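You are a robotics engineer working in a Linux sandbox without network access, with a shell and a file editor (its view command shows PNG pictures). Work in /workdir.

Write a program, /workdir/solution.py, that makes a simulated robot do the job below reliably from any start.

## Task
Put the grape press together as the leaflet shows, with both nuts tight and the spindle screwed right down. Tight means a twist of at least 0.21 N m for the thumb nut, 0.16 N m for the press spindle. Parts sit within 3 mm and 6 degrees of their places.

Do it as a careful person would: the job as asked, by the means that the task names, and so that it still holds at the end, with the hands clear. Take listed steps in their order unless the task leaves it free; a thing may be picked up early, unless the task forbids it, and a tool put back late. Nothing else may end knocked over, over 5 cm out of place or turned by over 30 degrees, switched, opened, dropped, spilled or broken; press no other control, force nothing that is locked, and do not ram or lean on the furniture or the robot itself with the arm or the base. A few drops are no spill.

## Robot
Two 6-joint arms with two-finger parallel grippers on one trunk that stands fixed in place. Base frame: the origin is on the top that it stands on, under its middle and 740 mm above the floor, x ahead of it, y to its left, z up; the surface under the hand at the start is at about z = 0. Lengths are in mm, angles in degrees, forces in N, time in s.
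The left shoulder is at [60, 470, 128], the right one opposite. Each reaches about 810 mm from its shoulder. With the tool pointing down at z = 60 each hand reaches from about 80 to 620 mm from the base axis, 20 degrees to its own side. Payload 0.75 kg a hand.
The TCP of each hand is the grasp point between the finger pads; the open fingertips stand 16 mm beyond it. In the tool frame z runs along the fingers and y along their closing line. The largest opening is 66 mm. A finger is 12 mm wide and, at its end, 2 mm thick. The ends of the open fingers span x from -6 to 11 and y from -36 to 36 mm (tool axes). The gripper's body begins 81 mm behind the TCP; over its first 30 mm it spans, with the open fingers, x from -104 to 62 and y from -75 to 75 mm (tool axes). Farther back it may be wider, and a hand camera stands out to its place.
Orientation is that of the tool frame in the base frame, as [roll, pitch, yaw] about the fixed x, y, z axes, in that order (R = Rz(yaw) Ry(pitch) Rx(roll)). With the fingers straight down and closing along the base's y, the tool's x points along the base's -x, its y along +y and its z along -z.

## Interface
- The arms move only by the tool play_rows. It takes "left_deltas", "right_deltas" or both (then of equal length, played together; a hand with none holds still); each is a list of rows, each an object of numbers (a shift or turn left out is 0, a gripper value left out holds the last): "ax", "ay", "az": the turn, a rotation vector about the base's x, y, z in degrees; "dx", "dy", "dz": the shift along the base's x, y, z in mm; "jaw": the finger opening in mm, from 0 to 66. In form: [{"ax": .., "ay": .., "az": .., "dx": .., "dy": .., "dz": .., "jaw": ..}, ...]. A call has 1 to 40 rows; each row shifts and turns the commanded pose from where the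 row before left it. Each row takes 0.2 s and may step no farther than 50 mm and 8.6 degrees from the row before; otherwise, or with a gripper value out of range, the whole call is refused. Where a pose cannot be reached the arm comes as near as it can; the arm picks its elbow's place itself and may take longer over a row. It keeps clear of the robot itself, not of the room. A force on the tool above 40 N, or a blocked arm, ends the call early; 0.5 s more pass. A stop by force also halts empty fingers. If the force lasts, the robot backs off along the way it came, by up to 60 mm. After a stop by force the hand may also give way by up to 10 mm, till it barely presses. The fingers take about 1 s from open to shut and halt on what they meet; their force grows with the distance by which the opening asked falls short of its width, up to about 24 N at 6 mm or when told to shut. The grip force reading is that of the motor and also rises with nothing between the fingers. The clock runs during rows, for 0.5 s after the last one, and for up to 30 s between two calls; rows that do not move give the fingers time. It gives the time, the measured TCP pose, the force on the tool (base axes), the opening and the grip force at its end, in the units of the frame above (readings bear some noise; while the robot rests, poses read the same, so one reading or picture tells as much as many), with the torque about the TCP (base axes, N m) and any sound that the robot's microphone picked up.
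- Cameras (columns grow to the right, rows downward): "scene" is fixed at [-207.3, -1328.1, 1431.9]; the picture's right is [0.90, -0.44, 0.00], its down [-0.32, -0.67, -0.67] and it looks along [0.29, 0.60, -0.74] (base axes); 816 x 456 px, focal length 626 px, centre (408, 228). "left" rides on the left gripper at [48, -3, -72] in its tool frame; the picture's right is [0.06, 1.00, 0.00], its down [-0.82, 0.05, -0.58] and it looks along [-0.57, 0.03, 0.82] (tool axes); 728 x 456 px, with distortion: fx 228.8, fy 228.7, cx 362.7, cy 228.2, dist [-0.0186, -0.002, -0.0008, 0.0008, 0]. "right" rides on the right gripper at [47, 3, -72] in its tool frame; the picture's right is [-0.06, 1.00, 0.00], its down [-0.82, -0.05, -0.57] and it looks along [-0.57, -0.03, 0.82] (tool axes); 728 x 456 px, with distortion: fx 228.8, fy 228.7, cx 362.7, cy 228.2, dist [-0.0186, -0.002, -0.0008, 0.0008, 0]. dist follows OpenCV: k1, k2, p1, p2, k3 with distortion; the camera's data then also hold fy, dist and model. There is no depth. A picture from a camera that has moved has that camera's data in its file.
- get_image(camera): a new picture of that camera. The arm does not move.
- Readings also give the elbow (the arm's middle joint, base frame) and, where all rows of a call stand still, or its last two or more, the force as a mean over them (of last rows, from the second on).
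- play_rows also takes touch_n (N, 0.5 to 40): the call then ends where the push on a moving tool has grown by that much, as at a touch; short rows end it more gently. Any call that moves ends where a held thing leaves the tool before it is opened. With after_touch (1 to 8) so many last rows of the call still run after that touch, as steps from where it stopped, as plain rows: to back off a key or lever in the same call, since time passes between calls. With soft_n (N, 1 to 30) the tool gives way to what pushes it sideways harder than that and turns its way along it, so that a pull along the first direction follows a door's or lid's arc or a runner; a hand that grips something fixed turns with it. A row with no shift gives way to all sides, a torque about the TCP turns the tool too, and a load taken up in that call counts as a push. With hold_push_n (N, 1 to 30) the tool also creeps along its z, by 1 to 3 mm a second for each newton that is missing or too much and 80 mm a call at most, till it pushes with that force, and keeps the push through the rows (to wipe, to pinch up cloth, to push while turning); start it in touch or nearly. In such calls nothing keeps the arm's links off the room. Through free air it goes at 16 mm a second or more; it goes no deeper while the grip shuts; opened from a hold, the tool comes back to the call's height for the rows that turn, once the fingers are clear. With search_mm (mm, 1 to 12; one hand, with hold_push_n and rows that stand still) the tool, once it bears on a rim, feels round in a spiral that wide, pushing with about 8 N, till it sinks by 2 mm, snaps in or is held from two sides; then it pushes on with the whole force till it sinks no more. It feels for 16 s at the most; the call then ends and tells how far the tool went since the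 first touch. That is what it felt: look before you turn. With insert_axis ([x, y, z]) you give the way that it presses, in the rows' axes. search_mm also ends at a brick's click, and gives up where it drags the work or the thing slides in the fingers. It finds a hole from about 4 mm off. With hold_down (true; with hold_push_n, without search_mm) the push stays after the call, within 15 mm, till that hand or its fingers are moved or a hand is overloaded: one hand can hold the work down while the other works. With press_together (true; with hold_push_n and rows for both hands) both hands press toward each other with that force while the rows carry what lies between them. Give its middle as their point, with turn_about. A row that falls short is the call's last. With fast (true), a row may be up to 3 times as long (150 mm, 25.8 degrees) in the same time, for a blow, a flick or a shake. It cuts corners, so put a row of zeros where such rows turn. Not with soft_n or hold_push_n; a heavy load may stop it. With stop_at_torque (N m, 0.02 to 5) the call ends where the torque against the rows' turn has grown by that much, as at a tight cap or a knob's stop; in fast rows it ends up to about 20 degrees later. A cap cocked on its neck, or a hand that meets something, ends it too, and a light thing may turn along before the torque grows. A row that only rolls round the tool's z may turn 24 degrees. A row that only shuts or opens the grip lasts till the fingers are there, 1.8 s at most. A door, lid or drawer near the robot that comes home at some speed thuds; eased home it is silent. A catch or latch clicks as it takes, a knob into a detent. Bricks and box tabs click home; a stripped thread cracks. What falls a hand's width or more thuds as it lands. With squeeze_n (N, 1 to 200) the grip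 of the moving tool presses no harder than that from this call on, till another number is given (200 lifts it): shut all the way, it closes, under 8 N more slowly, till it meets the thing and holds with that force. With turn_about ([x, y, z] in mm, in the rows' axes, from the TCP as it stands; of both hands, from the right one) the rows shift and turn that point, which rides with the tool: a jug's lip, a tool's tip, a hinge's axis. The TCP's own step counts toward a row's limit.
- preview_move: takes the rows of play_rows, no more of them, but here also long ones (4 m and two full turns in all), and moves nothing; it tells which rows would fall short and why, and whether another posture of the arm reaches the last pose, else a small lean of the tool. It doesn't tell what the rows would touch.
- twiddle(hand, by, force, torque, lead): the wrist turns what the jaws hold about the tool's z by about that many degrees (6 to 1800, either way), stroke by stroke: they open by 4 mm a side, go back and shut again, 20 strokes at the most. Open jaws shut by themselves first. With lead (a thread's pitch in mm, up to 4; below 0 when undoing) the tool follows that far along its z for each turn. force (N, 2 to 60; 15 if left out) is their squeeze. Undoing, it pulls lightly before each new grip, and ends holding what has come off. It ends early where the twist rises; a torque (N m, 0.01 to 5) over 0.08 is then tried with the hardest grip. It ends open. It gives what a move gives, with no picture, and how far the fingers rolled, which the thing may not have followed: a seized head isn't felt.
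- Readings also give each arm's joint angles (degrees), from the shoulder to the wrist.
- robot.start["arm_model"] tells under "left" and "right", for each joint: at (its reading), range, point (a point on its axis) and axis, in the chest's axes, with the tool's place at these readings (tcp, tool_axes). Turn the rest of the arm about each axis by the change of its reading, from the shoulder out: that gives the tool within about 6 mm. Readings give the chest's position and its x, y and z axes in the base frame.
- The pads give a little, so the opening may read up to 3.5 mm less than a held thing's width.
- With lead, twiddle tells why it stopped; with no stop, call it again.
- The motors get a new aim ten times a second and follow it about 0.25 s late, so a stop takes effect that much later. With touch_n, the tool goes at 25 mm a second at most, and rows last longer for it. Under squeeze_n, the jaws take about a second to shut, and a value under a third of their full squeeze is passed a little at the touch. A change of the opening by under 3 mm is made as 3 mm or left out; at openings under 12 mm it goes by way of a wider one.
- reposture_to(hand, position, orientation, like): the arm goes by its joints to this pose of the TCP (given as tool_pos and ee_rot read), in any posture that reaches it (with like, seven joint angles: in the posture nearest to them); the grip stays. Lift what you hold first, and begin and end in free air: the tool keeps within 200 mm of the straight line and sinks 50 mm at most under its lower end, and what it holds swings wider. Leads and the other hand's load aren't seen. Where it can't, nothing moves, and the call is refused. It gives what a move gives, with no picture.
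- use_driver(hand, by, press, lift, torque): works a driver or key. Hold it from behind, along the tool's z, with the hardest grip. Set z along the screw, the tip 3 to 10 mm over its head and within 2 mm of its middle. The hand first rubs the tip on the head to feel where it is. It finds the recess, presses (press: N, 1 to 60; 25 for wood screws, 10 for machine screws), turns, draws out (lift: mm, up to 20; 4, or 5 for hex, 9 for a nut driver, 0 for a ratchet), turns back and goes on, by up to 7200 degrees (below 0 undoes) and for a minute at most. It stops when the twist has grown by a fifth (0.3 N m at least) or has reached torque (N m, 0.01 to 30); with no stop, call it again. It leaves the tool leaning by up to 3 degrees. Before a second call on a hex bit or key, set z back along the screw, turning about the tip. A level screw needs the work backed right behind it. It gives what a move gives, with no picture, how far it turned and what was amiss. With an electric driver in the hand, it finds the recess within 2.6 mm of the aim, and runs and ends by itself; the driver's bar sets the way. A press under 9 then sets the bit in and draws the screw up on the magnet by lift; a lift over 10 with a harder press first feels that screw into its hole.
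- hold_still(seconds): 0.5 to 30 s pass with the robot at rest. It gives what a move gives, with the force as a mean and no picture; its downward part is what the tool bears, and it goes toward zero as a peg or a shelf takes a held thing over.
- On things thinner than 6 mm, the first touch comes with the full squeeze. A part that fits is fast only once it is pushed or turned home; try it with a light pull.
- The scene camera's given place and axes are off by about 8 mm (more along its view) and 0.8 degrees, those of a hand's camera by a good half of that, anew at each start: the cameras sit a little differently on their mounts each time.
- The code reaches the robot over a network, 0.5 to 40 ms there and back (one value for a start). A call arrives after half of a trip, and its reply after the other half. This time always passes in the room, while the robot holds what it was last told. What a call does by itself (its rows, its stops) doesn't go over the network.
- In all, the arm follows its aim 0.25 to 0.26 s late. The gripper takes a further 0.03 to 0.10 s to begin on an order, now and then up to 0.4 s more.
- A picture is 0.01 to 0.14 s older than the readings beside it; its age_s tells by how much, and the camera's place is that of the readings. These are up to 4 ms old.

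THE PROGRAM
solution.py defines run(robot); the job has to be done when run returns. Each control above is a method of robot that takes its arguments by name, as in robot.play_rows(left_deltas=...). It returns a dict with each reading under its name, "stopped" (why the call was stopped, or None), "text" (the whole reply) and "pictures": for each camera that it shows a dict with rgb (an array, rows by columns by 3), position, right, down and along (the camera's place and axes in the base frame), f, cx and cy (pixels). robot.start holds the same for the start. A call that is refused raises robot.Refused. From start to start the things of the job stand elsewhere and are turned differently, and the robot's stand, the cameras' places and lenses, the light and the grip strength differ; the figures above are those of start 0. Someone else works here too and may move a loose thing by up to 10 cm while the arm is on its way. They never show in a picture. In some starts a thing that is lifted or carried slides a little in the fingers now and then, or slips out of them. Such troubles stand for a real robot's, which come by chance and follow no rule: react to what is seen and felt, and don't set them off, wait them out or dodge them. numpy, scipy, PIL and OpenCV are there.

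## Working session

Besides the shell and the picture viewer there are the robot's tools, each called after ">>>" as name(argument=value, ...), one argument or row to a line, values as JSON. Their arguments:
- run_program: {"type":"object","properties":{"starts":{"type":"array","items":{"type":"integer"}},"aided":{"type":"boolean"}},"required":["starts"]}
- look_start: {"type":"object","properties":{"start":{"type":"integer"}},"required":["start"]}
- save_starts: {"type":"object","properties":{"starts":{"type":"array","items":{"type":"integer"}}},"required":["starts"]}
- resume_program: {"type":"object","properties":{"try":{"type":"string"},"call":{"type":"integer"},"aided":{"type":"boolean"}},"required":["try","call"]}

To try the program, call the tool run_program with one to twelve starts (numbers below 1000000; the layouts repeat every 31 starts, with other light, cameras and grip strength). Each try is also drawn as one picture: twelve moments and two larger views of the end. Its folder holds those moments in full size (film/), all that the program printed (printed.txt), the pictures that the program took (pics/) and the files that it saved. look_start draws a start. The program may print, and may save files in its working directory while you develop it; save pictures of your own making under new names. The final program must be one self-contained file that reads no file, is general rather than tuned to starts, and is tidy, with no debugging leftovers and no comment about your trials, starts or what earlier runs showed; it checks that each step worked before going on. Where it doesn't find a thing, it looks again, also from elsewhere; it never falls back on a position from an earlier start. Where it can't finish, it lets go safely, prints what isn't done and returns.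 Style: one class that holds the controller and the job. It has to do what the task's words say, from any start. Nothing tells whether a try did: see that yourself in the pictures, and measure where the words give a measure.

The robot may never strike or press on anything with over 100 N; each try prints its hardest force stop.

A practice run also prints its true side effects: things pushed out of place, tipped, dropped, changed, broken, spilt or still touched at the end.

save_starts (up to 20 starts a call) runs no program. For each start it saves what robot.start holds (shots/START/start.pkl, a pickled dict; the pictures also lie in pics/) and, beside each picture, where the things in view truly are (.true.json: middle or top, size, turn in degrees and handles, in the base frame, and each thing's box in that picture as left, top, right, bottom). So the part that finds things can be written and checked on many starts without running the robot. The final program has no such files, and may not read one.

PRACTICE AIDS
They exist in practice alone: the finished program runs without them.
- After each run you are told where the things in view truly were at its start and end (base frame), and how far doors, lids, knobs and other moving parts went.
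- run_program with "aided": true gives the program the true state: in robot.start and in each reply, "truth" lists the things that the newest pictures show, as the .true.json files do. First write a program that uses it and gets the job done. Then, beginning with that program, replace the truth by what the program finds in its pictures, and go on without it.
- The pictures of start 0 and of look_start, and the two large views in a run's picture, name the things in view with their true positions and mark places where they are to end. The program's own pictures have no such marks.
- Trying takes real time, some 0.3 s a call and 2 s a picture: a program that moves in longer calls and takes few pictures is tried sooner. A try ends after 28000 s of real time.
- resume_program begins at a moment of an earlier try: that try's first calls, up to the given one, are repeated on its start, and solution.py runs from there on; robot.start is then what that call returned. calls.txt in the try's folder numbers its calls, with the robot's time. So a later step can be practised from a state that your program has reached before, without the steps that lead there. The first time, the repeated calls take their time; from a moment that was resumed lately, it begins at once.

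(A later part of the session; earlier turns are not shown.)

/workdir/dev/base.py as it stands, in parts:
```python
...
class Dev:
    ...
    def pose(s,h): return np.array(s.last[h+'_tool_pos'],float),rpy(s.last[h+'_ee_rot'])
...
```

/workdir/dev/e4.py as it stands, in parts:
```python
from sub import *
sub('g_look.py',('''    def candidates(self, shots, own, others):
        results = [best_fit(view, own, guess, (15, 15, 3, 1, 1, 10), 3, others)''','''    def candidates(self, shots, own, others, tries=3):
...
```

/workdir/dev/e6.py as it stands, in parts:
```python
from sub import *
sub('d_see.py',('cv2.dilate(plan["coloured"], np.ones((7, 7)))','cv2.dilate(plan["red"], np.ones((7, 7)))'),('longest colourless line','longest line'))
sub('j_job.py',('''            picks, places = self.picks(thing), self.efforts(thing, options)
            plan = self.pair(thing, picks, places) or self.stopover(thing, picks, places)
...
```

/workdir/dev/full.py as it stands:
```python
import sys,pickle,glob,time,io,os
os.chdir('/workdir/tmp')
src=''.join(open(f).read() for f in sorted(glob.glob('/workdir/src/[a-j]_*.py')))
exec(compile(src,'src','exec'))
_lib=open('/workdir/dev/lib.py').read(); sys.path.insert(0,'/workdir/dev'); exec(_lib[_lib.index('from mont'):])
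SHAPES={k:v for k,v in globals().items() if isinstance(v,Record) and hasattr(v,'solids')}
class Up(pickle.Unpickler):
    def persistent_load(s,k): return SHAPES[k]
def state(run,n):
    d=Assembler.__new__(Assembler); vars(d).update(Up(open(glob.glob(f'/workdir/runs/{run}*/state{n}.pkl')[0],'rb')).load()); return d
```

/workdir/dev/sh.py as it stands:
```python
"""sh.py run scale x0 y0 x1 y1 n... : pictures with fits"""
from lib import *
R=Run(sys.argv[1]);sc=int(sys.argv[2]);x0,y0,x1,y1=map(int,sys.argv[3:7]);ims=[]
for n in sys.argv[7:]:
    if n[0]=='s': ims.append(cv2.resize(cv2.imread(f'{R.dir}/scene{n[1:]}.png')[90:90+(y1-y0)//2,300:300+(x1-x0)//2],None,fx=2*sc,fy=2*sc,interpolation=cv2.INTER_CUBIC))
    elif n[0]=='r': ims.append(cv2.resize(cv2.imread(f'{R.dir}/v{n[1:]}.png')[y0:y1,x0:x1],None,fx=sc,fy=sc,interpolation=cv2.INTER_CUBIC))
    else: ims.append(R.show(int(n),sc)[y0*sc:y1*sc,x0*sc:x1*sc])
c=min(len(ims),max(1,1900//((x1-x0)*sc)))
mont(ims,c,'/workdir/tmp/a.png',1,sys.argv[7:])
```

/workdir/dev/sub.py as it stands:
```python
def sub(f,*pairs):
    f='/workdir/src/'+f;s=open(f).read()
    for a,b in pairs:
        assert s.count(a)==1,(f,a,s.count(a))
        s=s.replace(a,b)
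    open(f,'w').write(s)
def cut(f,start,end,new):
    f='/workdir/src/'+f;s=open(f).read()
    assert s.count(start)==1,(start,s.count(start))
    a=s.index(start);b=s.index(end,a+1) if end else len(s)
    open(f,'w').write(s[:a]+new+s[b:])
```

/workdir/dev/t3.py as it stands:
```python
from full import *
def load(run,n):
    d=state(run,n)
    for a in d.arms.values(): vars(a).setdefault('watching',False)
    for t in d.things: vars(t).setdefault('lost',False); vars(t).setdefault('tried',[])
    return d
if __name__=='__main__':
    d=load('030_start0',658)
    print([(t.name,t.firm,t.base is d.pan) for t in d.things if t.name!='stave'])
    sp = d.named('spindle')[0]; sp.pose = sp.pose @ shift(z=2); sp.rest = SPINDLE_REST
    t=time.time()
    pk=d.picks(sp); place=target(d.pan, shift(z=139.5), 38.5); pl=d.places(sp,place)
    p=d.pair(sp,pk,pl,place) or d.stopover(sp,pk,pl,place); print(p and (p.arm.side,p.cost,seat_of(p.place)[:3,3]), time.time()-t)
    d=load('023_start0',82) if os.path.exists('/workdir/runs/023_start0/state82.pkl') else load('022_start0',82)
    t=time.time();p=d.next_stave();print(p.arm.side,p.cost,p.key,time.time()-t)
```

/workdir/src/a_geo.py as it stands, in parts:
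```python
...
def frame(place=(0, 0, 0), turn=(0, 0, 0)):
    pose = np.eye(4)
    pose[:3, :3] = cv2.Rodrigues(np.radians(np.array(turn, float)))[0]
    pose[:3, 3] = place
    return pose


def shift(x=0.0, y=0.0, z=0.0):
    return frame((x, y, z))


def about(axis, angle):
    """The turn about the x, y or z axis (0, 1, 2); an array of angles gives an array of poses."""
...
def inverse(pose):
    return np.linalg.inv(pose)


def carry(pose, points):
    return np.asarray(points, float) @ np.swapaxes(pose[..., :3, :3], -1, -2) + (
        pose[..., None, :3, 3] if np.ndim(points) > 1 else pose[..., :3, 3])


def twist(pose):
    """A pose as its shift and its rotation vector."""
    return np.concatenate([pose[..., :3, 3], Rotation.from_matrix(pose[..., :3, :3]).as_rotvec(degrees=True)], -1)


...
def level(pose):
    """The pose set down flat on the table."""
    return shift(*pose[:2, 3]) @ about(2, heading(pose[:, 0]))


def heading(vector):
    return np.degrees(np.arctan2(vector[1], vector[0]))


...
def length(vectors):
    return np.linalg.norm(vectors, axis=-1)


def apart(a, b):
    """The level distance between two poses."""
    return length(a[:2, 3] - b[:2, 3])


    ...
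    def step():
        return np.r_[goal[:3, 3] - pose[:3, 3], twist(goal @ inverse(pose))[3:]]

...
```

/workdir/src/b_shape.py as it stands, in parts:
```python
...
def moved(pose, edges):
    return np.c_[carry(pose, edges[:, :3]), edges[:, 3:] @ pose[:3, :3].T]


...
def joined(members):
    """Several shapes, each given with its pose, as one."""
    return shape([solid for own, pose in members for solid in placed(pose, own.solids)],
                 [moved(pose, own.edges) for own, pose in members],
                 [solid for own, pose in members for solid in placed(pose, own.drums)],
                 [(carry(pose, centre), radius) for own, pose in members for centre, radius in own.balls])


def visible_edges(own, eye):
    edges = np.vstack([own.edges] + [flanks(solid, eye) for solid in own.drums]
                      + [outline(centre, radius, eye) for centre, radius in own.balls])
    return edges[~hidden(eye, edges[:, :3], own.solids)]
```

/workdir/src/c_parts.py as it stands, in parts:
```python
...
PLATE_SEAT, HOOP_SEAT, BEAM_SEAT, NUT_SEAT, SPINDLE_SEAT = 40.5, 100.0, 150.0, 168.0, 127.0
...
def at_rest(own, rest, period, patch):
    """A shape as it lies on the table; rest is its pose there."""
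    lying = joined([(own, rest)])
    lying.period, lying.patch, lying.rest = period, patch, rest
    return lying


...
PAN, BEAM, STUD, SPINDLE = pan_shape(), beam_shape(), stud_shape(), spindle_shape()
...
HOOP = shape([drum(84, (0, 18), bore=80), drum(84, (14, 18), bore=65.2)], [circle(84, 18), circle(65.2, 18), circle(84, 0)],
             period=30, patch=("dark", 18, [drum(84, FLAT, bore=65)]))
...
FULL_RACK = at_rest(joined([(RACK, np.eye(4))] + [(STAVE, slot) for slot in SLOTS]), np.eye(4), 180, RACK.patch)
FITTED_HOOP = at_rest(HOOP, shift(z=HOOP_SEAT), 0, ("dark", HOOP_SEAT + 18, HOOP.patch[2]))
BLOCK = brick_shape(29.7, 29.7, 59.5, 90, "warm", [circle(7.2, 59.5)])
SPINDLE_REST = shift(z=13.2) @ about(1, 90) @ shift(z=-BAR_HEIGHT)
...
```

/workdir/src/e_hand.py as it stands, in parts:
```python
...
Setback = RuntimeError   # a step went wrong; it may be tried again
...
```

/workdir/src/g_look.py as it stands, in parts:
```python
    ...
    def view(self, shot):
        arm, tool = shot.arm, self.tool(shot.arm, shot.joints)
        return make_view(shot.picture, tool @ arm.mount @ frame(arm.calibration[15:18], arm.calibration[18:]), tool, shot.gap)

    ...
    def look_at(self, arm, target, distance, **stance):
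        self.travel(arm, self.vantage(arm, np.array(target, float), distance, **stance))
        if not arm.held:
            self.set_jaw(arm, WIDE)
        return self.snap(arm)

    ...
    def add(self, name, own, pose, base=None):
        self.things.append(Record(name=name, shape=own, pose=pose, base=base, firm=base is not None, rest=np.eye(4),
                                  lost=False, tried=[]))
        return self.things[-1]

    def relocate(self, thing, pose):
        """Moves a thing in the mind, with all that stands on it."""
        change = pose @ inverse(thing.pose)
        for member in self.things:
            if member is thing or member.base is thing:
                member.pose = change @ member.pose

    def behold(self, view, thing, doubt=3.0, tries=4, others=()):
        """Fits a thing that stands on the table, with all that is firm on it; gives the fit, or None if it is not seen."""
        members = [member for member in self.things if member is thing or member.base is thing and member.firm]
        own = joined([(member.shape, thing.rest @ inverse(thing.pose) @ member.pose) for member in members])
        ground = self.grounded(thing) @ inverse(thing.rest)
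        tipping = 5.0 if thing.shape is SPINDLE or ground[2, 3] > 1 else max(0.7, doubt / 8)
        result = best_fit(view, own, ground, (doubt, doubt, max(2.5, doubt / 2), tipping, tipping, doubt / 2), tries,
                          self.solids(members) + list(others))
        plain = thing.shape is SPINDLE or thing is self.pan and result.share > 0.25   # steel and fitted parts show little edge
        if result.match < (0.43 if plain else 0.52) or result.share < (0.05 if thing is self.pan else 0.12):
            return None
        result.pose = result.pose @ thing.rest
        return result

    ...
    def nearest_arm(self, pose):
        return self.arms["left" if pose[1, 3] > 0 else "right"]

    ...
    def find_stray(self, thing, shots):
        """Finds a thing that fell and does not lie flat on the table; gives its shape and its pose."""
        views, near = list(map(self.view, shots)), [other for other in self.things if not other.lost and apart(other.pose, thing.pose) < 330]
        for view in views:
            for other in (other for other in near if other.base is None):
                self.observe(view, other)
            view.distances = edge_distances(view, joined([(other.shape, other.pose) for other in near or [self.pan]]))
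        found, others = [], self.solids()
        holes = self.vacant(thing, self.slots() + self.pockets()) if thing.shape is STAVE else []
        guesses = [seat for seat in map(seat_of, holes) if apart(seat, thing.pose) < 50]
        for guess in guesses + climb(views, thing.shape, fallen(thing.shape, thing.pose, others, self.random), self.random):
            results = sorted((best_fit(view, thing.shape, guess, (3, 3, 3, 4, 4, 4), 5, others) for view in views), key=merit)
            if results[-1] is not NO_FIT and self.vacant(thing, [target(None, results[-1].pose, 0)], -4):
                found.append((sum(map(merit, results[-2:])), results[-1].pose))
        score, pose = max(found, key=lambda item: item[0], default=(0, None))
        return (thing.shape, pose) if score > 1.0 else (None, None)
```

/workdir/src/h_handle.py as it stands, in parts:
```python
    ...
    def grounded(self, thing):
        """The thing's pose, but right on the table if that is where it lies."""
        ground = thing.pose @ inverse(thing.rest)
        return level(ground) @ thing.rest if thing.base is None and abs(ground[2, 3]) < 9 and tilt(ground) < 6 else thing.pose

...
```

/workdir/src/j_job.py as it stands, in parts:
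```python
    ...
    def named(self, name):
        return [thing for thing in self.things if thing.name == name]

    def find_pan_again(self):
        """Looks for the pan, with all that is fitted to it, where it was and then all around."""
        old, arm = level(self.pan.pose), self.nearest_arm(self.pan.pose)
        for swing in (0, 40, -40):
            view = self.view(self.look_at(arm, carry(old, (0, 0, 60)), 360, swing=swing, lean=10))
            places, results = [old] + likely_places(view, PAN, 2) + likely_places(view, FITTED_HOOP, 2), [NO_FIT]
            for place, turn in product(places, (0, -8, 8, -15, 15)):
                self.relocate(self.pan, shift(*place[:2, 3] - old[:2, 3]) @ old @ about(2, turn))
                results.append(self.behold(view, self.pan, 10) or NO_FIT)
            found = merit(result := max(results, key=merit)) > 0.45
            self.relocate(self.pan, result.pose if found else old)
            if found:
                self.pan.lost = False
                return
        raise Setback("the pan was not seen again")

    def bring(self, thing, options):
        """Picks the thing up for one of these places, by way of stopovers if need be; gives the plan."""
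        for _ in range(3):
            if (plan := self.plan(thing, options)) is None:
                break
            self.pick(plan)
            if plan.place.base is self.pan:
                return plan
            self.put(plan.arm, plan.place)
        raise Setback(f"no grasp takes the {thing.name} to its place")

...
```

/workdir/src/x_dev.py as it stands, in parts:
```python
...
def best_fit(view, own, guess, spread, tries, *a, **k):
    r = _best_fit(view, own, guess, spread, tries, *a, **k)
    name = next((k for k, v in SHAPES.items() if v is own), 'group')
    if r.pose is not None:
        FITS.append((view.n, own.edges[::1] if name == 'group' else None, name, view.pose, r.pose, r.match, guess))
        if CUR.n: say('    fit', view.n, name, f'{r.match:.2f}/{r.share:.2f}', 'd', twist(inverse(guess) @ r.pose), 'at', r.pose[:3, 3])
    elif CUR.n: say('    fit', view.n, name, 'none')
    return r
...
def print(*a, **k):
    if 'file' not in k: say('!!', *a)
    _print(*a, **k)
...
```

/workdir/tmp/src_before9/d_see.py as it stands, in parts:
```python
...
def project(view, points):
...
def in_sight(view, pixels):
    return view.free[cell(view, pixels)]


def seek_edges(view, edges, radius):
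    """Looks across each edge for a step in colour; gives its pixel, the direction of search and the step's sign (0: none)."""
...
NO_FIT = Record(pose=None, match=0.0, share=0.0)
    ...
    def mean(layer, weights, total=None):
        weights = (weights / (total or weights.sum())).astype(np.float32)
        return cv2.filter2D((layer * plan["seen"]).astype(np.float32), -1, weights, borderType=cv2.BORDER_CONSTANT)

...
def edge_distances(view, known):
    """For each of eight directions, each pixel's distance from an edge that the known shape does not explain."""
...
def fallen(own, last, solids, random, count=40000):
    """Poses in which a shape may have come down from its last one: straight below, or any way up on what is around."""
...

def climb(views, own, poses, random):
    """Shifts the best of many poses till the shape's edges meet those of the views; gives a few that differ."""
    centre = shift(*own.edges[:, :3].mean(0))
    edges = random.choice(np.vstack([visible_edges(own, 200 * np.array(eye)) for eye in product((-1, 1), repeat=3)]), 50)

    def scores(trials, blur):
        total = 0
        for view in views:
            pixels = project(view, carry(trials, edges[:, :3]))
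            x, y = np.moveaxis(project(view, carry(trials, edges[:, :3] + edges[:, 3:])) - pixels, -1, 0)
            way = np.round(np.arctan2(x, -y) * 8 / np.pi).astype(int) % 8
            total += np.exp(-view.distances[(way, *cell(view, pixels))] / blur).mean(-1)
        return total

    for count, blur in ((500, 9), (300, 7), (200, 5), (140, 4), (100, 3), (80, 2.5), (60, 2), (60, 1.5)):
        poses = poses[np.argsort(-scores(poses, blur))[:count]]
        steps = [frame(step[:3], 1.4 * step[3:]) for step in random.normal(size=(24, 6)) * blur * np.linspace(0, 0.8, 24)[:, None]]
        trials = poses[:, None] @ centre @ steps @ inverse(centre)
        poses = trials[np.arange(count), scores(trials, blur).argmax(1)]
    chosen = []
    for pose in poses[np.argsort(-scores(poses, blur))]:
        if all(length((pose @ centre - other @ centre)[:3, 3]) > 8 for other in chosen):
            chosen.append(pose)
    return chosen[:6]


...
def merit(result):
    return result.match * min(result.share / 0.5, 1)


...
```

```bash
cd /workdir/runs/043_start8; awk '($1>=651 && $1<=666)||($1>=700 && $1<=720)' trace.txt | cut -c1-230; cd /workdir/dev; python sh.py 043_start8 2 214 80 514 280 r652 r655 r663 r702 r712 r703
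```

```text
651 play_ l 29 d [ 292.7 -337.2  188.2  -39.7   -7.6  159.8] p [429.9  -8.1 224.7] q [ 49.7  41.5  30.3   7.9  85.8 150.7] F [-10.8, 13.0, -7.0] T [-0.01, -0.02, -0.05] g 28.2 31.8 
653 play_ l 2 d [-8.9  1.6  5.2 -0.9 -0.5 -0.1] p [425.4 -10.7 207.6] q [ 50.2  40.3  35.5   7.9  82.6 150.8] F [14.1, -16.3, 6.3] T [0.22, 0.08, 0.0] g 28.2 32.2 
654 play_ l 9 d [-3.5 27.4  0.4  1.2  0.7 -0.2] p [418.7  20.5 220.3] q [ 48.5  31.8  47.9   8.4  79.5 148.7] F [-5.9, 7.7, -7.9] T [-0.19, -0.14, 0.0] g 26.9 32.1 
656 play_ l 6 d [  6.2 -29.3 -16.5   1.5   0.5   0.3] p [423.8  -6.7 213.6] q [ 50.2  40.8  33.1   7.3  85.5 151. ] F [-10.8, 14.6, -6.8] T [-0.18, -0.08, -0.02] g 26.9 32.2 
657 play_ l 1 d [-2.9  3.7 15.5 -1.8 -1.4  0.3] p [424.1  -7.6 208.8] q [ 50.4  40.   35.6   6.9  83.4 151.3] F [14.6, -17.1, 5.7] T [0.15, 0.16, -0.05] g 26.9 32.1 
658 play_ l 1 d [ 2.4  1.   3.2 -0.4 -0.3  0.2] p [424.5  -7.2 209.9] q [ 50.3  39.8  35.9   7.1  83.1 151.3] F [1.1, -1.6, -4.3] T [-0.06, -0.09, 0.05] g 26.9 31.8 
659 play_ l 4 d [  3.9  -4.6 -37.9   2.8   2.3   0. ] p [425.4  -8.4 208.2] q [ 50.2  39.8  36.3   7.3  82.5 151.2] F [4.2, -4.7, 15.0] T [0.23, 0.23, -0.02] g 26.9 32.5 
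660 play_ l 4 d [ 0.4 -0.5 -4.9  0.4  0.3  0. ] p [425.8  -8.9 207.9] q [ 50.2  40.2  35.5   7.4  83.  151.2] F [-11.3, 12.9, 4.0] T [-0.2, 0.01, -0.06] g 26.9 31.9 
661 play_ l 4 d [-4.7  5.6 46.3 -3.4 -2.8  0. ] p [425.1  -7.5 210.8] q [ 50.2  39.6  36.    7.2  82.9 151.3] F [-0.5, 1.8, -4.9] T [-0.18, -0.08, -0.01] g 26.9 32.5 
662 play_ l 9 d [-5.2 25.2 -2.   2.2  1.2 -0.7] p [418.7  20.  219.6] q [ 48.9  32.8  46.1   7.5  81.2 149.3] F [11.2, -13.1, 5.6] T [0.19, 0.14, -0.04] g 26.9 31.7 
664 play_ l 6 d [  6.3 -29.6 -21.2  -0.2   0.5  -0.1] p [423.7  -6.6 212.7] q [ 50.2  40.1  34.7   7.5  84.3 150.9] F [-12.1, 14.4, -8.3] T [-0.2, -0.11, -0.04] g 26.9 32.2 
665 play_ l 1 d [-3.1  4.  20.4 -2.4 -1.8  0.4] p [423.4  -6.2 210.9] q [ 50.2  38.1  39.    7.5  81.1 150.8] F [13.1, -16.4, 5.9] T [0.14, 0.16, -0.01] g 26.9 31.5 
666 play_ l 4 d [  4.1  -4.9 -40.7   3.    2.5   0. ] p [424.   -6.9 207.8] q [ 50.1  38.1  39.6   7.6  80.3 150.8] F [-10.6, 13.8, 3.2] T [-0.05, -0.06, -0.02] g 26.9 32.3 
700 play_ l 4 d [-4.4  5.3 43.6 -3.2 -2.7  0. ] p [417.2  -3.  212.1] q [ 50.2  34.1  46.3   8.4  76.2 149.9] F [3.7, -4.5, -2.6] T [-0.07, -0.13, 0.02] g 26.9 32.1 
701 play_ l 9 d [-2.1 27.3 -2.6  2.4  1.2 -0.2] p [415.1  25.1 224.6] q [ 48.4  28.7  52.7   8.8  76.2 147.7] F [2.4, -1.3, -0.9] T [-0.14, -0.04, 0.03] g 26.9 31.7 
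704 play_ l 6 d [  5.3 -30.2 -22.    0.8   0.9   0.3] p [418.6  -1.1 210.8] q [ 50.1  35.5  43.7   7.9  78.9 149.8] F [-10.1, 11.7, -6.0] T [-0.08, -0.02, -0.01] g 26.9 31.5 
705 play_ l 1 d [-1.4  2.  22.6 -2.6 -2.1  0.3] p [420.8  -3.7 211.7] q [ 50.2  35.4  43.8   7.8  77.7 150.2] F [11.4, -15.3, 5.1] T [0.21, 0.12, -0.05] g 26.9 32.2 
706 play_ l 1 d [ 0.5 -0.6  2.9 -0.3 -0.3  0. ] p [421.3  -4.5 214.3] q [ 50.2  34.9  44.5   7.9  76.7 150.2] F [13.9, -16.6, 5.5] T [0.23, 0.09, -0.02] g 26.9 31.6 
707 play_ l 1 d [-1.   1.2 -5.6  0.7  0.5  0. ] p [419.8  -2.8 212.5] q [ 50.2  34.8  44.9   7.9  77.1 150.2] F [2.9, -3.8, -2.5] T [-0.18, -0.13, 0.0] g 26.9 31.9 
708 play_ l 4 d [  4.   -4.8 -40.4   3.    2.5   0. ] p [419.4  -2.5 206.6] q [ 50.2  34.9  45.7   7.9  76.7 150.2] F [-1.2, 3.0, 11.4] T [0.13, 0.09, -0.05] g 26.9 31.9 
709 play_ l 4 d [ 0.4 -0.4 -4.9  0.4  0.3  0. ] p [419.3  -2.3 206.3] q [ 50.1  34.9  45.8   8.1  76.7 150.2] F [-9.5, 14.2, 7.1] T [-0.07, -0.06, 0.02] g 26.9 32.5 
710 play_ l 4 d [0. 0. 0. 0. 0. 0.] p [419.3  -2.2 206.1] q [ 50.1  34.9  45.7   8.1  76.8 150.2] F [-10.3, 12.9, 8.8] T [-0.09, -0.02, 0.01] g 26.9 32.0 
711 play_ l 9 d [-8.3 32.9 46.5 -1.6 -1.9 -0.4] p [413.   27.1 225.3] q [ 48.6  28.2  53.4   8.4  76.4 148. ] F [-6.7, 6.4, -6.4] T [-0.18, -0.09, 0.02] g 26.9 32.0 
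714 play_ l 6 d [  2.  -27.4 -20.3   0.6   0.9   0.3] p [414.    2.1 209.7] q [ 50.3  33.8  46.7   7.6  77.7 150.1] F [-9.3, 13.2, -7.6] T [-0.11, -0.18, 0.02] g 26.9 32.2 
715 play_ l 1 d [-3.8  2.6 20.2 -2.3 -1.8  0.1] p [412.9   1.3 210.6] q [ 50.6  32.7  48.7   7.5  75.7 150.5] F [11.6, -14.1, 5.2] T [0.15, 0.14, -0.06] g 26.9 32.3 
716 play_ l 1 d [ 2.4  0.6  3.3 -0.4 -0.3  0.2] p [412.8   1.1 212.3] q [ 50.5  32.6  48.7   7.6  75.6 150.5] F [-1.6, 2.3, -4.7] T [-0.01, -0.11, 0.0] g 26.9 31.4 
717 play_ l 1 d [ 0.6  0.3  0.5 -0.1 -0.1  0.1] p [414.3   1.  215.8] q [ 50.4  32.6  48.2   7.6  75.7 150.5] F [-3.3, 2.5, -6.3] T [-0.14, -0.15, 0.07] g 26.9 32.1 
718 play_ l 4 d [  4.1  -5.  -39.5   3.    2.5   0. ] p [415.7  -0.6 207.4] q [ 50.4  33.5  48.1   7.7  75.6 150.5] F [-6.3, 7.9, 5.1] T [0.17, 0.1, -0.02] g 26.9 32.1 
719 play_ l 4 d [ 0.4 -0.5 -5.   0.4  0.3  0. ] p [416.6  -1.4 207.1] q [ 50.4  33.7  47.6   7.8  75.7 150.5] F [-9.0, 12.8, 6.0] T [-0.05, 0.01, 0.03] g 26.9 31.6 
720 play_ l 4 d [-4.4  5.3 43.6 -3.3 -2.7  0. ] p [416.5   0.2 212.6] q [ 50.3  33.2  47.6   7.6  75.8 150.4] F [8.1, -9.8, 2.1] T [-0.03, 0.03, 0.0] g 26.9 32.3 
```

View /workdir/tmp/a.png

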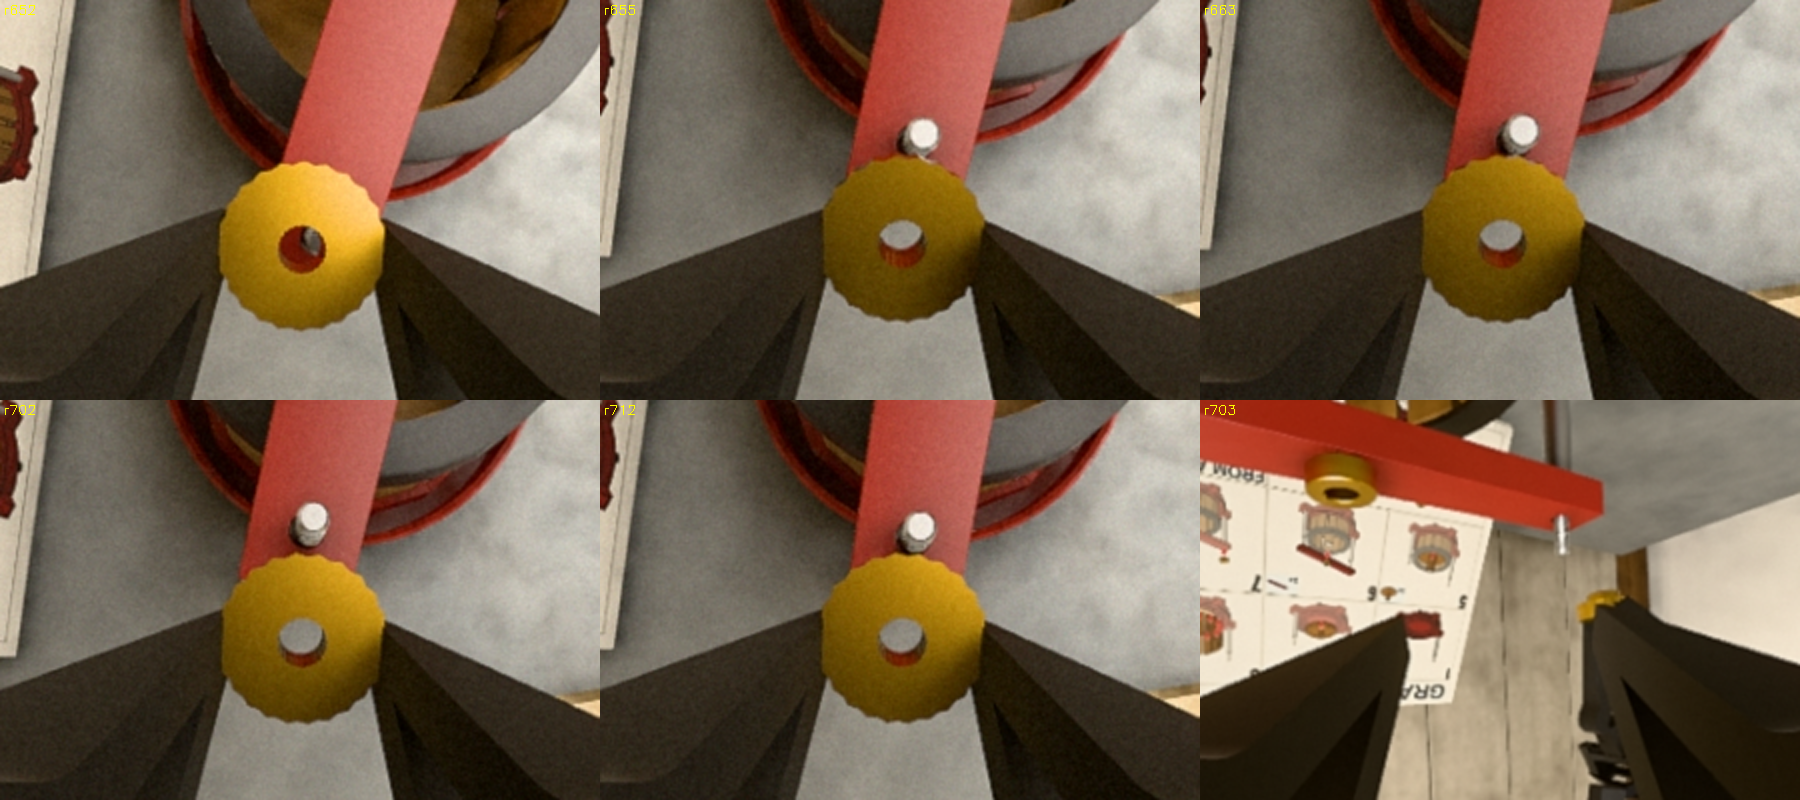

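```bash
cd /workdir/dev; cat > t31.py <<'EOF'
from t3 import *
import re
for run in ['043_start8','043_start3','043_start9','043_start11','043_start43','043_start10','043_start4','042_start6','041_start7']:
    R=Run(run)
    st=sorted(int(re.findall(r'state(\d+)',f)[0]) for f in glob.glob(R.dir+'/state*.pkl'))
    res={}
    done=set()
    for f in R.fits:
        n=f[0]
        if f[2]!='group' or n in done or f[5]<0.35 or len(f[1])<3000: continue
        d=load(run,max(s for s in st if s<=n))
        if not d.named('hoop')[0].firm or apart(f[4],d.pan.pose)>20: continue
        done.add(n)
        if len(done)%2: continue
        v=R.view(n); mem=[m for m in d.things if m is d.pan or m.base is d.pan and m.firm]
        rel=[(m.shape,inverse(d.pan.pose)@m.pose) for m in mem]; own=joined(rel); eye=carry(inverse(f[4]),v.eye)
        for m,(sh,T) in zip(mem,rel):
            j=joined([(sh,T)]); j.solids=own.solids
            E=visible_edges(j,eye); E=E[in_sight(v,project(v,carry(f[4],E[:,:3])))]
            if len(E)<1: continue
            found,across,sign=seek_edges(v,moved(f[4],E),2)
            miss=((project(v,carry(f[4],E[:,:3]))-found)*across).sum(-1)
            res.setdefault(m.name,[]).append((len(E),(np.abs(sign)*np.exp(-(miss/0.8)**2)).sum()))
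    k=len(done)//2
    print(run,k,' '.join(f"{n}: {np.sum(r,0)[0]/k:.0f} {np.sum(r,0)[1]/np.sum(r,0)[0]:.2f};" for n,r in res.items()))
EOF
OMP_NUM_THREADS=1 python t31.py
```

```text
043_start8 9 pan: 136 0.43; stave: 367 0.45; hoop: 136 0.55; drain board: 4 0.45; pressing plate: 81 0.19; beam: 24 0.45;
043_start3 15 pan: 146 0.46; stave: 424 0.41; hoop: 95 0.57; drain board: 7 0.02; pressing plate: 102 0.27; beam: 108 0.60; thumb nut: 3 0.39;
043_start9 17 pan: 139 0.41; stave: 445 0.46; hoop: 108 0.42; drain board: 3 0.17; pressing plate: 80 0.27; beam: 115 0.60; thumb nut: 9 0.32;
043_start11 19 pan: 153 0.46; stave: 404 0.43; hoop: 107 0.49; drain board: 4 0.01; pressing plate: 105 0.36; beam: 81 0.61; thumb nut: 3 0.25;
043_start43 25 pan: 138 0.49; stave: 350 0.48; hoop: 105 0.41; drain board: 1 0.50; pressing plate: 102 0.35; beam: 87 0.58; thumb nut: 10 0.65;
043_start10 16 pan: 159 0.41; stave: 363 0.40; hoop: 114 0.51; drain board: 5 0.16; pressing plate: 54 0.28; beam: 67 0.35;
043_start4 37 pan: 99 0.43; stave: 255 0.37; hoop: 75 0.45; drain board: 5 0.07; pressing plate: 61 0.26; beam: 103 0.54; thumb nut: 22 0.53;
042_start6 26 pan: 135 0.43; stave: 369 0.41; hoop: 94 0.46; drain board: 1 0.36; pressing plate: 107 0.26; beam: 105 0.55; thumb nut: 9 0.55;
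041_start7 27 pan: 144 0.48; stave: 411 0.52; hoop: 118 0.59; drain board: 3 0.47; pressing plate: 97 0.33; beam: 126 0.53; thumb nut: 12 0.59;
```

```bash
cd /workdir/dev; cat > t32.py <<'EOF'
from t3 import *
import re
rnd=np.random.default_rng(0); out={}
for run in sys.argv[1:]:
    R=Run(run)
    st=sorted(int(re.findall(r'state(\d+)',f)[0]) for f in glob.glob(R.dir+'/state*.pkl'))
    done=set()
    for f in R.fits:
        n=f[0]
        if f[2]!='group' or n in done or f[5]<0.33 or n<st[0]: continue
        d=load(run,max(s for s in st if s<=n))
        if apart(f[4],d.pan.pose)>6 or len(f[1])<len(PAN.edges) : continue
        done.add(n)
        mem=[m for m in d.things if m is d.pan or m.base is d.pan and m.firm]
        stage='hoop' if d.named('hoop')[0].firm else 'late' if len(mem)>8 else 'early'
        if rnd.random()>(0.3 if stage=='hoop' else 0.15): continue
        v=R.view(n); own=joined([(m.shape,inverse(d.pan.pose)@m.pose) for m in mem])
        good=best_fit(v,own,level(f[4]),(3,3,2.5,.7,.7,1.5),2)
        a=rnd.uniform(0,360); g=level(f[4])@about(2,a)@shift(rnd.uniform(6,20))@about(2,-a+rnd.uniform(-8,8))
        bad=best_fit(v,own,g,(3,3,2.5,.7,.7,1.5),3)
        e=twist(inverse(good.pose)@bad.pose) if bad.pose is not None and good.pose is not None else np.zeros(6)
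        out.setdefault(stage,[]).append((good.match,good.share,bad.match if length(e[:2])>4 or abs(e[5])>2.5 else 0))
for k,r in out.items():
    r=np.array(r); print(k,len(r),'good',np.percentile(r[:,0],(0,5,25,50,75)),'bad',np.percentile(r[r[:,2]>0,2],(50,75,90,100)),'share',np.percentile(r[:,1],(0,10,50)))
    print('   worst bad', r[np.argsort(-r[:,2])[:4]].ravel())
EOF
export OMP_NUM_THREADS=1; time (python t32.py 043_start8 043_start3 043_start9 043_start11 & python t32.py 043_start43 042_start6 041_start7 043_start10; wait)
```

```text
early 14 good [0.54 0.54 0.58 0.64 0.65] bad [0.25 0.26 0.3  0.33] share [0.33 0.41 0.54]
   worst bad [0.65 0.63 0.33 0.65 0.79 0.31 0.6  0.48 0.26 0.63 0.61 0.26]
late 14 good [0.33 0.34 0.48 0.6  0.64] bad [0.2  0.23 0.26 0.27] share [0.43 0.47 0.71]
   worst bad [0.6  0.74 0.27 0.64 0.74 0.26 0.69 0.69 0.25 0.64 0.73 0.23]
hoop 33 good [0.15 0.16 0.41 0.45 0.47] bad [0.19 0.23 0.25 0.37] share [0.07 0.4  0.62]
   worst bad [0.47 0.52 0.37 0.43 0.69 0.27 0.55 0.48 0.25 0.44 0.79 0.25]
early 14 good [0.36 0.49 0.58 0.62 0.67] bad [0.25 0.28 0.31 0.35] share [0.28 0.43 0.6 ]
   worst bad [0.62 0.69 0.35 0.74 0.74 0.32 0.56 0.61 0.31 0.84 0.43 0.28]
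late 14 good [0.35 0.41 0.55 0.61 0.65] bad [0.22 0.28 0.32 0.33] share [0.42 0.47 0.69]
   worst bad [0.59 0.5  0.33 0.69 0.78 0.32 0.56 0.8  0.32 0.44 0.42 0.28]
hoop 49 good [0.06 0.25 0.4  0.49 0.53] bad [0.2  0.24 0.27 0.3 ] share [0.06 0.33 0.68]
   worst bad [0.37 0.12 0.3  0.59 0.68 0.3  0.49 0.79 0.29 0.61 0.49 0.28]
real	1m6.889s
user	1m56.150s
sys	0m0.366s
```

```bash
cd /workdir/dev; cp -r ../src ../tmp/src_before11; python - <<'EOF'
from sub import *
sub('d_see.py',
('''def climb(views, own, poses, random):
    """Shifts the best of many poses till the shape's edges meet those of the views; gives a few that differ."""
    centre = shift(*own.edges[:, :3].mean(0))
    edges = random.choice(np.vstack([visible_edges(own, 200 * np.array(eye)) for eye in product((-1, 1), repeat=3)]), 50)
''','''def climb(views, edges, poses, random, freedom=(1, 1, 1, 1.4, 1.4, 1.4)):
    """Shifts the best of many poses till these edges meet those of the views; gives a few that differ."""
    centre = shift(*edges[:, :3].mean(0))
'''),
('''        steps = [frame(step[:3], 1.4 * step[3:]) for step in random.normal(size=(24, 6)) * blur * np.linspace(0, 0.8, 24)[:, None]]
''','''        steps = [frame(step[:3], step[3:]) for step in random.normal(size=(24, 6)) * freedom * np.linspace(0, 0.8 * blur, 24)[:, None]]
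'''))
sub('g_look.py',
('''        for guess in guesses + climb(views, thing.shape, fallen(thing.shape, thing.pose, others, self.random), self.random):
''','''        edges = np.vstack([visible_edges(thing.shape, 200 * np.array(eye)) for eye in product((-1, 1), repeat=3)])
        poses = fallen(thing.shape, thing.pose, others, self.random)
        for guess in guesses + climb(views, self.random.choice(edges, 50), poses, self.random):
'''))
EOF
cat > t33.py <<'EOF'
from t3 import *
import re
rnd=np.random.default_rng(0)
N=int(os.environ.get('N',80))
def search(d,view,old):
    mem=[m for m in d.things if m is d.pan or m.base is d.pan and m.firm]
    own=joined([(m.shape,inverse(d.pan.pose)@m.pose) for m in mem])
    view.distances=edge_distances(view,joined([(t.shape,t.pose) for t in d.things if t.base is None and t is not d.pan]))
    edges=d.random.choice(visible_edges(own,carry(inverse(old),view.eye)),N)
    poses=old@about(2,d.random.normal(size=30000)*14); poses[:,:2,3]+=d.random.normal(size=(30000,2))*55
    res=[NO_FIT]
    for place in climb([view],edges,poses,d.random,(1,1,0.3,0,0,0.7)):
        d.relocate(d.pan,place); res.append(d.behold(view,d.pan,5) or NO_FIT)
    return max(res,key=merit)
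for run in sys.argv[1:]:
    R=Run(run)
    st=sorted(int(re.findall(r'state(\d+)',f)[0]) for f in glob.glob(R.dir+'/state*.pkl'))
    done=set(); cand=[]
    for f in R.fits:
        n=f[0]
        if f[2]!='group' or n in done or f[5]<0.4 or n<st[0] or len(f[1])<len(PAN.edges): continue
        done.add(n); v=R.meta[n]
        if length(v['camera'][:3,3]-f[4][:3,3])>300 and v['grip'] is None: cand.append(f)
    for f in [cand[i] for i in rnd.permutation(len(cand))[:7]]:
        n=f[0]; d=load(run,max(s for s in st if s<=n))
        if apart(f[4],d.pan.pose)>8: continue
        v=R.view(n); a=rnd.uniform(0,360); dist=rnd.uniform(10,100); yaw=rnd.uniform(-20,20)
        old=level(f[4])@about(2,a)@shift(dist)@about(2,-a+yaw); d.relocate(d.pan,old); t=time.time()
        r=search(d,v,old)
        print(run,n,sum(m.base is d.pan and m.firm for m in d.things),f'{f[5]:.2f} off {dist:.0f} {yaw:.0f} ->',f'{r.match:.2f}/{r.share:.2f}',r.pose is not None and twist(inverse(f[4])@r.pose)[[0,1,5]],f'{time.time()-t:.1f}s',flush=True)
EOF
export OMP_NUM_THREADS=1; time (python t33.py 043_start8 043_start3 043_start9 043_start11 > ../tmp/o1 & python t33.py 043_start43 042_start6 041_start7 043_start4 > ../tmp/o2; wait); cat ../tmp/o1 ../tmp/o2
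```

```text
043_start8 623 15 0.50 off 10 14 -> 0.44/0.61 [7.29 3.41 3.01] 4.5s
043_start8 398 10 0.66 off 76 -13 -> 0.52/0.82 [ -0.17   0.26 -29.81] 1.8s
043_start8 566 14 0.60 off 59 -8 -> 0.00/0.00 False 5.4s
043_start8 514 13 0.64 off 13 -15 -> 0.60/0.81 [ -0.    -0.01 -30.03] 2.2s
043_start8 543 14 0.66 off 68 5 -> 0.00/0.00 False 5.9s
043_start8 755 16 0.42 off 100 19 -> 0.00/0.00 False 6.6s
043_start8 144 2 0.73 off 69 8 -> 0.70/0.88 [ 0.09  0.03 -0.28] 1.8s
043_start3 618 16 0.55 off 15 -7 -> 0.54/0.46 [ 0.18  0.16 -0.11] 4.1s
043_start3 188 4 0.68 off 51 12 -> 0.65/0.67 [-0.04  0.15  0.23] 1.8s
043_start3 682 17 0.58 off 15 -4 -> 0.00/0.00 False 7.2s
043_start3 426 10 0.65 off 18 3 -> 0.60/0.72 [-0.02  0.07 30.07] 2.2s
043_start3 401 10 0.62 off 70 -12 -> 0.62/0.78 [ 0.06 -0.06  0.07] 2.3s
043_start3 894 18 0.45 off 43 -16 -> 0.00/0.00 False 3.0s
043_start3 350 8 0.73 off 93 -2 -> 0.72/0.58 [ 0.04  0.08 -0.1 ] 2.1s
043_start9 794 17 0.45 off 96 -14 -> 0.00/0.00 False 7.0s
043_start9 569 14 0.56 off 90 13 -> 0.52/0.74 [-0.13 -0.15 -0.17] 3.1s
043_start9 390 10 0.69 off 31 12 -> 0.68/0.80 [0.01 0.04 0.01] 2.0s
043_start9 929 18 0.48 off 34 2 -> 0.00/0.00 False 2.4s
043_start9 534 13 0.64 off 94 -18 -> 0.60/0.75 [  0.02  -0.06 -30.05] 2.3s
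043_start9 800 17 0.45 off 65 -19 -> 0.45/0.39 [ 0.1   0.06 -0.03] 6.9s
043_start9 792 17 0.70 off 11 10 -> 0.00/0.00 False 7.2s
043_start11 710 17 0.47 off 60 12 -> 0.46/0.65 [-0.27 -0.16 -0.19] 7.6s
043_start11 631 16 0.48 off 36 -3 -> 0.48/0.68 [-0.18  0.05  0.03] 2.7s
043_start11 899 18 0.50 off 66 18 -> 0.00/0.00 False 8.5s
043_start11 300 8 0.70 off 60 4 -> 0.69/0.66 [0.03 0.01 0.14] 2.5s
043_start11 712 17 0.50 off 23 -4 -> 0.00/0.00 False 8.1s
043_start11 186 4 0.73 off 14 13 -> 0.72/0.74 [-0.03  0.02 -0.02] 1.9s
043_start11 859 18 0.44 off 85 -20 -> 0.43/0.71 [-0.02  0.1   0.03] 2.8s
043_start43 885 18 0.54 off 21 7 -> 0.54/0.56 [ 0.02  0.09 -0.03] 5.5s
043_start43 541 14 0.59 off 65 -5 -> 0.51/0.89 [-0.41  0.42  0.03] 2.0s
043_start43 622 15 0.57 off 98 7 -> 0.55/0.67 [-0.09 -0.57 -0.05] 2.3s
043_start43 634 16 0.54 off 72 -4 -> 0.57/0.79 [ 0.31 -0.23 -0.54] 2.6s
043_start43 942 18 0.50 off 75 1 -> 0.48/0.78 [0.01 0.25 0.08] 2.7s
043_start43 337 8 0.68 off 54 16 -> 0.67/0.75 [ 0.02 -0.08  0.05] 2.1s
043_start43 934 18 0.53 off 42 3 -> 0.51/0.72 [-0.31  0.07  0.03] 2.6s
042_start6 588 15 0.60 off 18 3 -> 0.60/0.66 [ 0.14 -0.36 -0.02] 2.5s
042_start6 578 15 0.64 off 70 -12 -> 0.63/0.65 [-0.13  0.52  0.01] 2.3s
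042_start6 915 18 0.50 off 43 -16 -> 0.50/0.72 [-0.06 -0.07  0.01] 2.4s
042_start6 499 14 0.61 off 93 -2 -> 0.59/0.63 [-0.14  0.46  0.29] 2.0s
042_start6 789 17 0.52 off 55 -3 -> 0.50/0.68 [-0.74 -0.23  0.1 ] 2.4s
042_start6 759 17 0.50 off 100 18 -> 0.50/0.70 [-0.1  -0.24  0.04] 7.3s
042_start6 390 10 0.66 off 78 -0 -> 0.65/0.85 [ 0.02 -0.07 -0.06] 2.0s
041_start7 946 18 0.67 off 11 10 -> 0.58/0.57 [0.67 0.73 0.41] 7.7s
041_start7 533 14 0.62 off 94 -17 -> 0.65/0.73 [-0.04 -0.25 -0.25] 6.4s
041_start7 657 16 0.55 off 16 -6 -> 0.56/0.62 [-0.12 -0.07  0.07] 7.0s
041_start7 845 17 0.57 off 97 2 -> 0.00/0.00 False 5.3s
041_start7 868 17 0.63 off 32 16 -> 0.64/0.46 [ 0.06 -0.03 -0.03] 2.4s
041_start7 1050 18 0.57 off 21 -8 -> 0.56/0.73 [-0.06 -0.15 -0.04] 2.6s
041_start7 396 10 0.71 off 60 12 -> 0.71/0.80 [-0.01  0.01  0.01] 2.0s
043_start4 563 16 0.56 off 73 18 -> 0.56/0.72 [-0.08 -0.31  0.23] 3.1s
043_start4 1321 18 0.46 off 88 -18 -> 0.45/0.72 [ 0.23 -0.16 -0.04] 7.4s
043_start4 1350 18 0.52 off 49 -0 -> 0.00/0.00 False 8.2s
043_start4 1245 18 0.54 off 80 -8 -> 0.00/0.00 False 8.5s
043_start4 601 16 0.53 off 88 15 -> 0.53/0.54 [0.16 0.1  0.07] 7.1s
043_start4 1256 18 0.55 off 41 20 -> 0.00/0.00 False 6.2s
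real	1m57.208s
user	3m34.954s
sys	0m13.266s
```

```bash
cd /workdir/dev; python - <<'EOF'
from sub import *
sub('g_look.py',
('''    def behold(self, view, thing, doubt=3.0, tries=4, others=()):
        """Fits a thing that stands on the table, with all that is firm on it; gives the fit, or None if it is not seen."""
        members = [member for member in self.things if member is thing or member.base is thing and member.firm]
        own = joined([(member.shape, thing.rest @ inverse(thing.pose) @ member.pose) for member in members])
        ground = self.grounded(thing) @ inverse(thing.rest)
''','''    def whole(self, thing):
        """A thing with all that is firm on it: these things, and their shape as it stands on the table."""
        members = [member for member in self.things if member is thing or member.base is thing and member.firm]
        return members, joined([(member.shape, thing.rest @ inverse(thing.pose) @ member.pose) for member in members])

    def behold(self, view, thing, doubt=3.0, tries=4, others=()):
        """Fits a thing that stands on the table, with all that is firm on it; gives the fit, or None if it is not seen."""
        (members, own), ground = self.whole(thing), self.grounded(thing) @ inverse(thing.rest)
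'''),
('''        plain = thing.shape is SPINDLE or thing is self.pan and result.share > 0.25   # steel and fitted parts show little edge
        if result.match < (0.43 if plain else 0.52) or result.share < (0.05 if thing is self.pan else 0.12):
''','''        enough = 0.43 if thing.shape is SPINDLE else 0.52   # steel and fitted parts show little edge
        if thing is self.pan and result.share > 0.25:
            enough = 0.36 if len(members) > 14 else 0.43
        if result.match < enough or result.share < (0.05 if thing is self.pan else 0.12):
'''))
cut('j_job.py','    def find_pan_again(self):','    def bring(self',
'''    def find_pan_again(self):
        """Looks for the pan, with all that is fitted to it, round where it was. Its ring looks alike after a twelfth of a turn."""
        def best_of(places):
            results = [NO_FIT]
            for place in places:
                self.relocate(self.pan, place)
                results.append(self.behold(view, self.pan, 5) or NO_FIT)
            self.relocate(self.pan, old)
            return max(results, key=merit)

        old, views = level(self.pan.pose), []
        loose = joined([(thing.shape, thing.pose) for thing in self.things if self.pan is not thing and self.pan is not thing.base])
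        for swing in (0, 60, -60):
            view = self.view(self.look_at(self.nearest_arm(old), carry(old, (0, 0, 60)), 360, swing=swing, lean=10))
            view.distances, views = edge_distances(view, loose), views + [view]
            edges = self.random.choice(visible_edges(self.whole(self.pan)[1], carry(inverse(old), view.eye)), 80)
            poses = old @ about(2, 14 * self.random.normal(size=30000))
            poses[:, :2, 3] += self.random.normal(size=(30000, 2)) * self.random.uniform(5, 80, (30000, 1))
            if merit(result := best_of([old] + climb(views, edges, poses, self.random, (1, 1, 0.3, 0, 0, 0.7)))) > 0.38:
                self.relocate(self.pan, max(result, best_of([result.pose @ about(2, turn) for turn in (-30, 30)]), key=merit).pose)
                self.pan.lost = False
                return
        raise Setback("the pan was not seen again")

''')
sub('c_parts.py',('''FITTED_HOOP = at_rest(HOOP, shift(z=HOOP_SEAT), 0, ("dark", HOOP_SEAT + 18, HOOP.patch[2]))
''',''))
EOF
cat > t34.py <<'EOF'
from t3 import *
R=Run('043_start8')
for seed,ns in enumerate([(973,975,977),(980,982,984),(987,989,991),(994,996,998)]):
    d=load('043_start8',977); d.random=np.random.default_rng(seed); it=iter(ns); used=[]
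    d.look_at=lambda *a,**k:(used.append(next(it)),used[-1])[1]; d.view=R.view; t=time.time()
    try: d.find_pan_again()
    except RuntimeError as e: print(e)
    print(used,d.pan.pose[:3,3],heading(d.pan.pose[:,0]),d.behold(R.view(used[-1]),d.pan) and d.behold(R.view(used[-1]),d.pan).match,time.time()-t)
EOF
python t34.py; ./lg 043_start5 "does not go in" 170 | grep -v line_up | head -50; ls ../runs/043_start5 | grep state | tr '\n' ' '
```

```text
[973] [ 429.44 -116.39    0.31] 96.5887817114058 0.5211660313438734 8.052176237106323
[980] [ 429.26 -116.15    0.42] 96.65056563201162 0.5218680332492238 7.641551494598389
[987] [ 429.32 -116.16    0.05] 96.54148116196193 0.5089018293401805 7.767137289047241
[994] [ 429.87 -116.33    0.02] 96.6811311885358 0.5131039856920385 7.7917633056640625
!! Setback: the stave does not go in.
437 RECOVER
== trouble call 437 t=576 cpu=154
444   sight True grip change [ 1.   0.   0.1 -1.1 -0.7 -0.3] on base [46.1 26.  46.1 -1.2  1.5 -0.1] tilt 2.1
446   sight True grip change [ 0.9  0.   0.3 -1.5 -0.6 -0.4] on base [46.1 26.1 34.6 -0.6 -0.1 -0.1] tilt 0.8
448   height 15.2 of 19.5 off [-0.3 -2.2] F [-2.5, -1.4, 9.1] gap 10.9
449   height 13.5 of 19.5 off [ 2.8 -5.8] F [-4.5, -7.6, 12.3] gap 10.9
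450   height -8.6 of 19.5 off [  5.9 -11.2] F [2.9, 0.4, 9.1] gap 10.9
== recovered call 453 t=603 cpu=154
453 pick stave right at [ 352.5 -181.     7.6] w 12 tilt 30 cost 3.6 to [344.   55.7  26.4]
!! Setback: the rack was not found.
532 RECOVER
== trouble call 532 t=798 cpu=247
!! Setback: the rack was not found.
615 RECOVER
== trouble call 615 t=1020 cpu=352
!! Setback: the rack was not found.
694 RECOVER
== trouble call 694 t=1227 cpu=454
!! Setback: the rack was not found.
773 RECOVER
== trouble call 773 t=1440 cpu=560
!! Setback: the rack was not found.
852 RECOVER
== trouble call 852 t=1646 cpu=657
== recovered call 908 t=1792 cpu=728
908 pick stave right at [ 340.9 -157.1    6.9] w 12 tilt 20 cost 4.0 to [344.   55.7  26.4]
!! Setback: the rack was not found.
985 RECOVER
== trouble call 985 t=1996 cpu=828
== recovered call 997 t=2026 cpu=842
997 pick stave right at [ 341.1 -157.     6.5] w 12 tilt 42 cost 3.5 to [465.5  44.2  25.7]
!! Setback: the rack was not found.
Traceback (most recent call last):
RuntimeError: a step was tried too often

!! FAILED 1088 RuntimeError('a step was tried too often')
== end call 1088 t=2245 cpu=946
state1088.pkl state112.pkl state145.pkl state176.pkl state437.pkl state453.pkl state532.pkl state615.pkl state694.pkl state773.pkl state83.pkl state852.pkl state908.pkl state985.pkl state997.pkl 
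```

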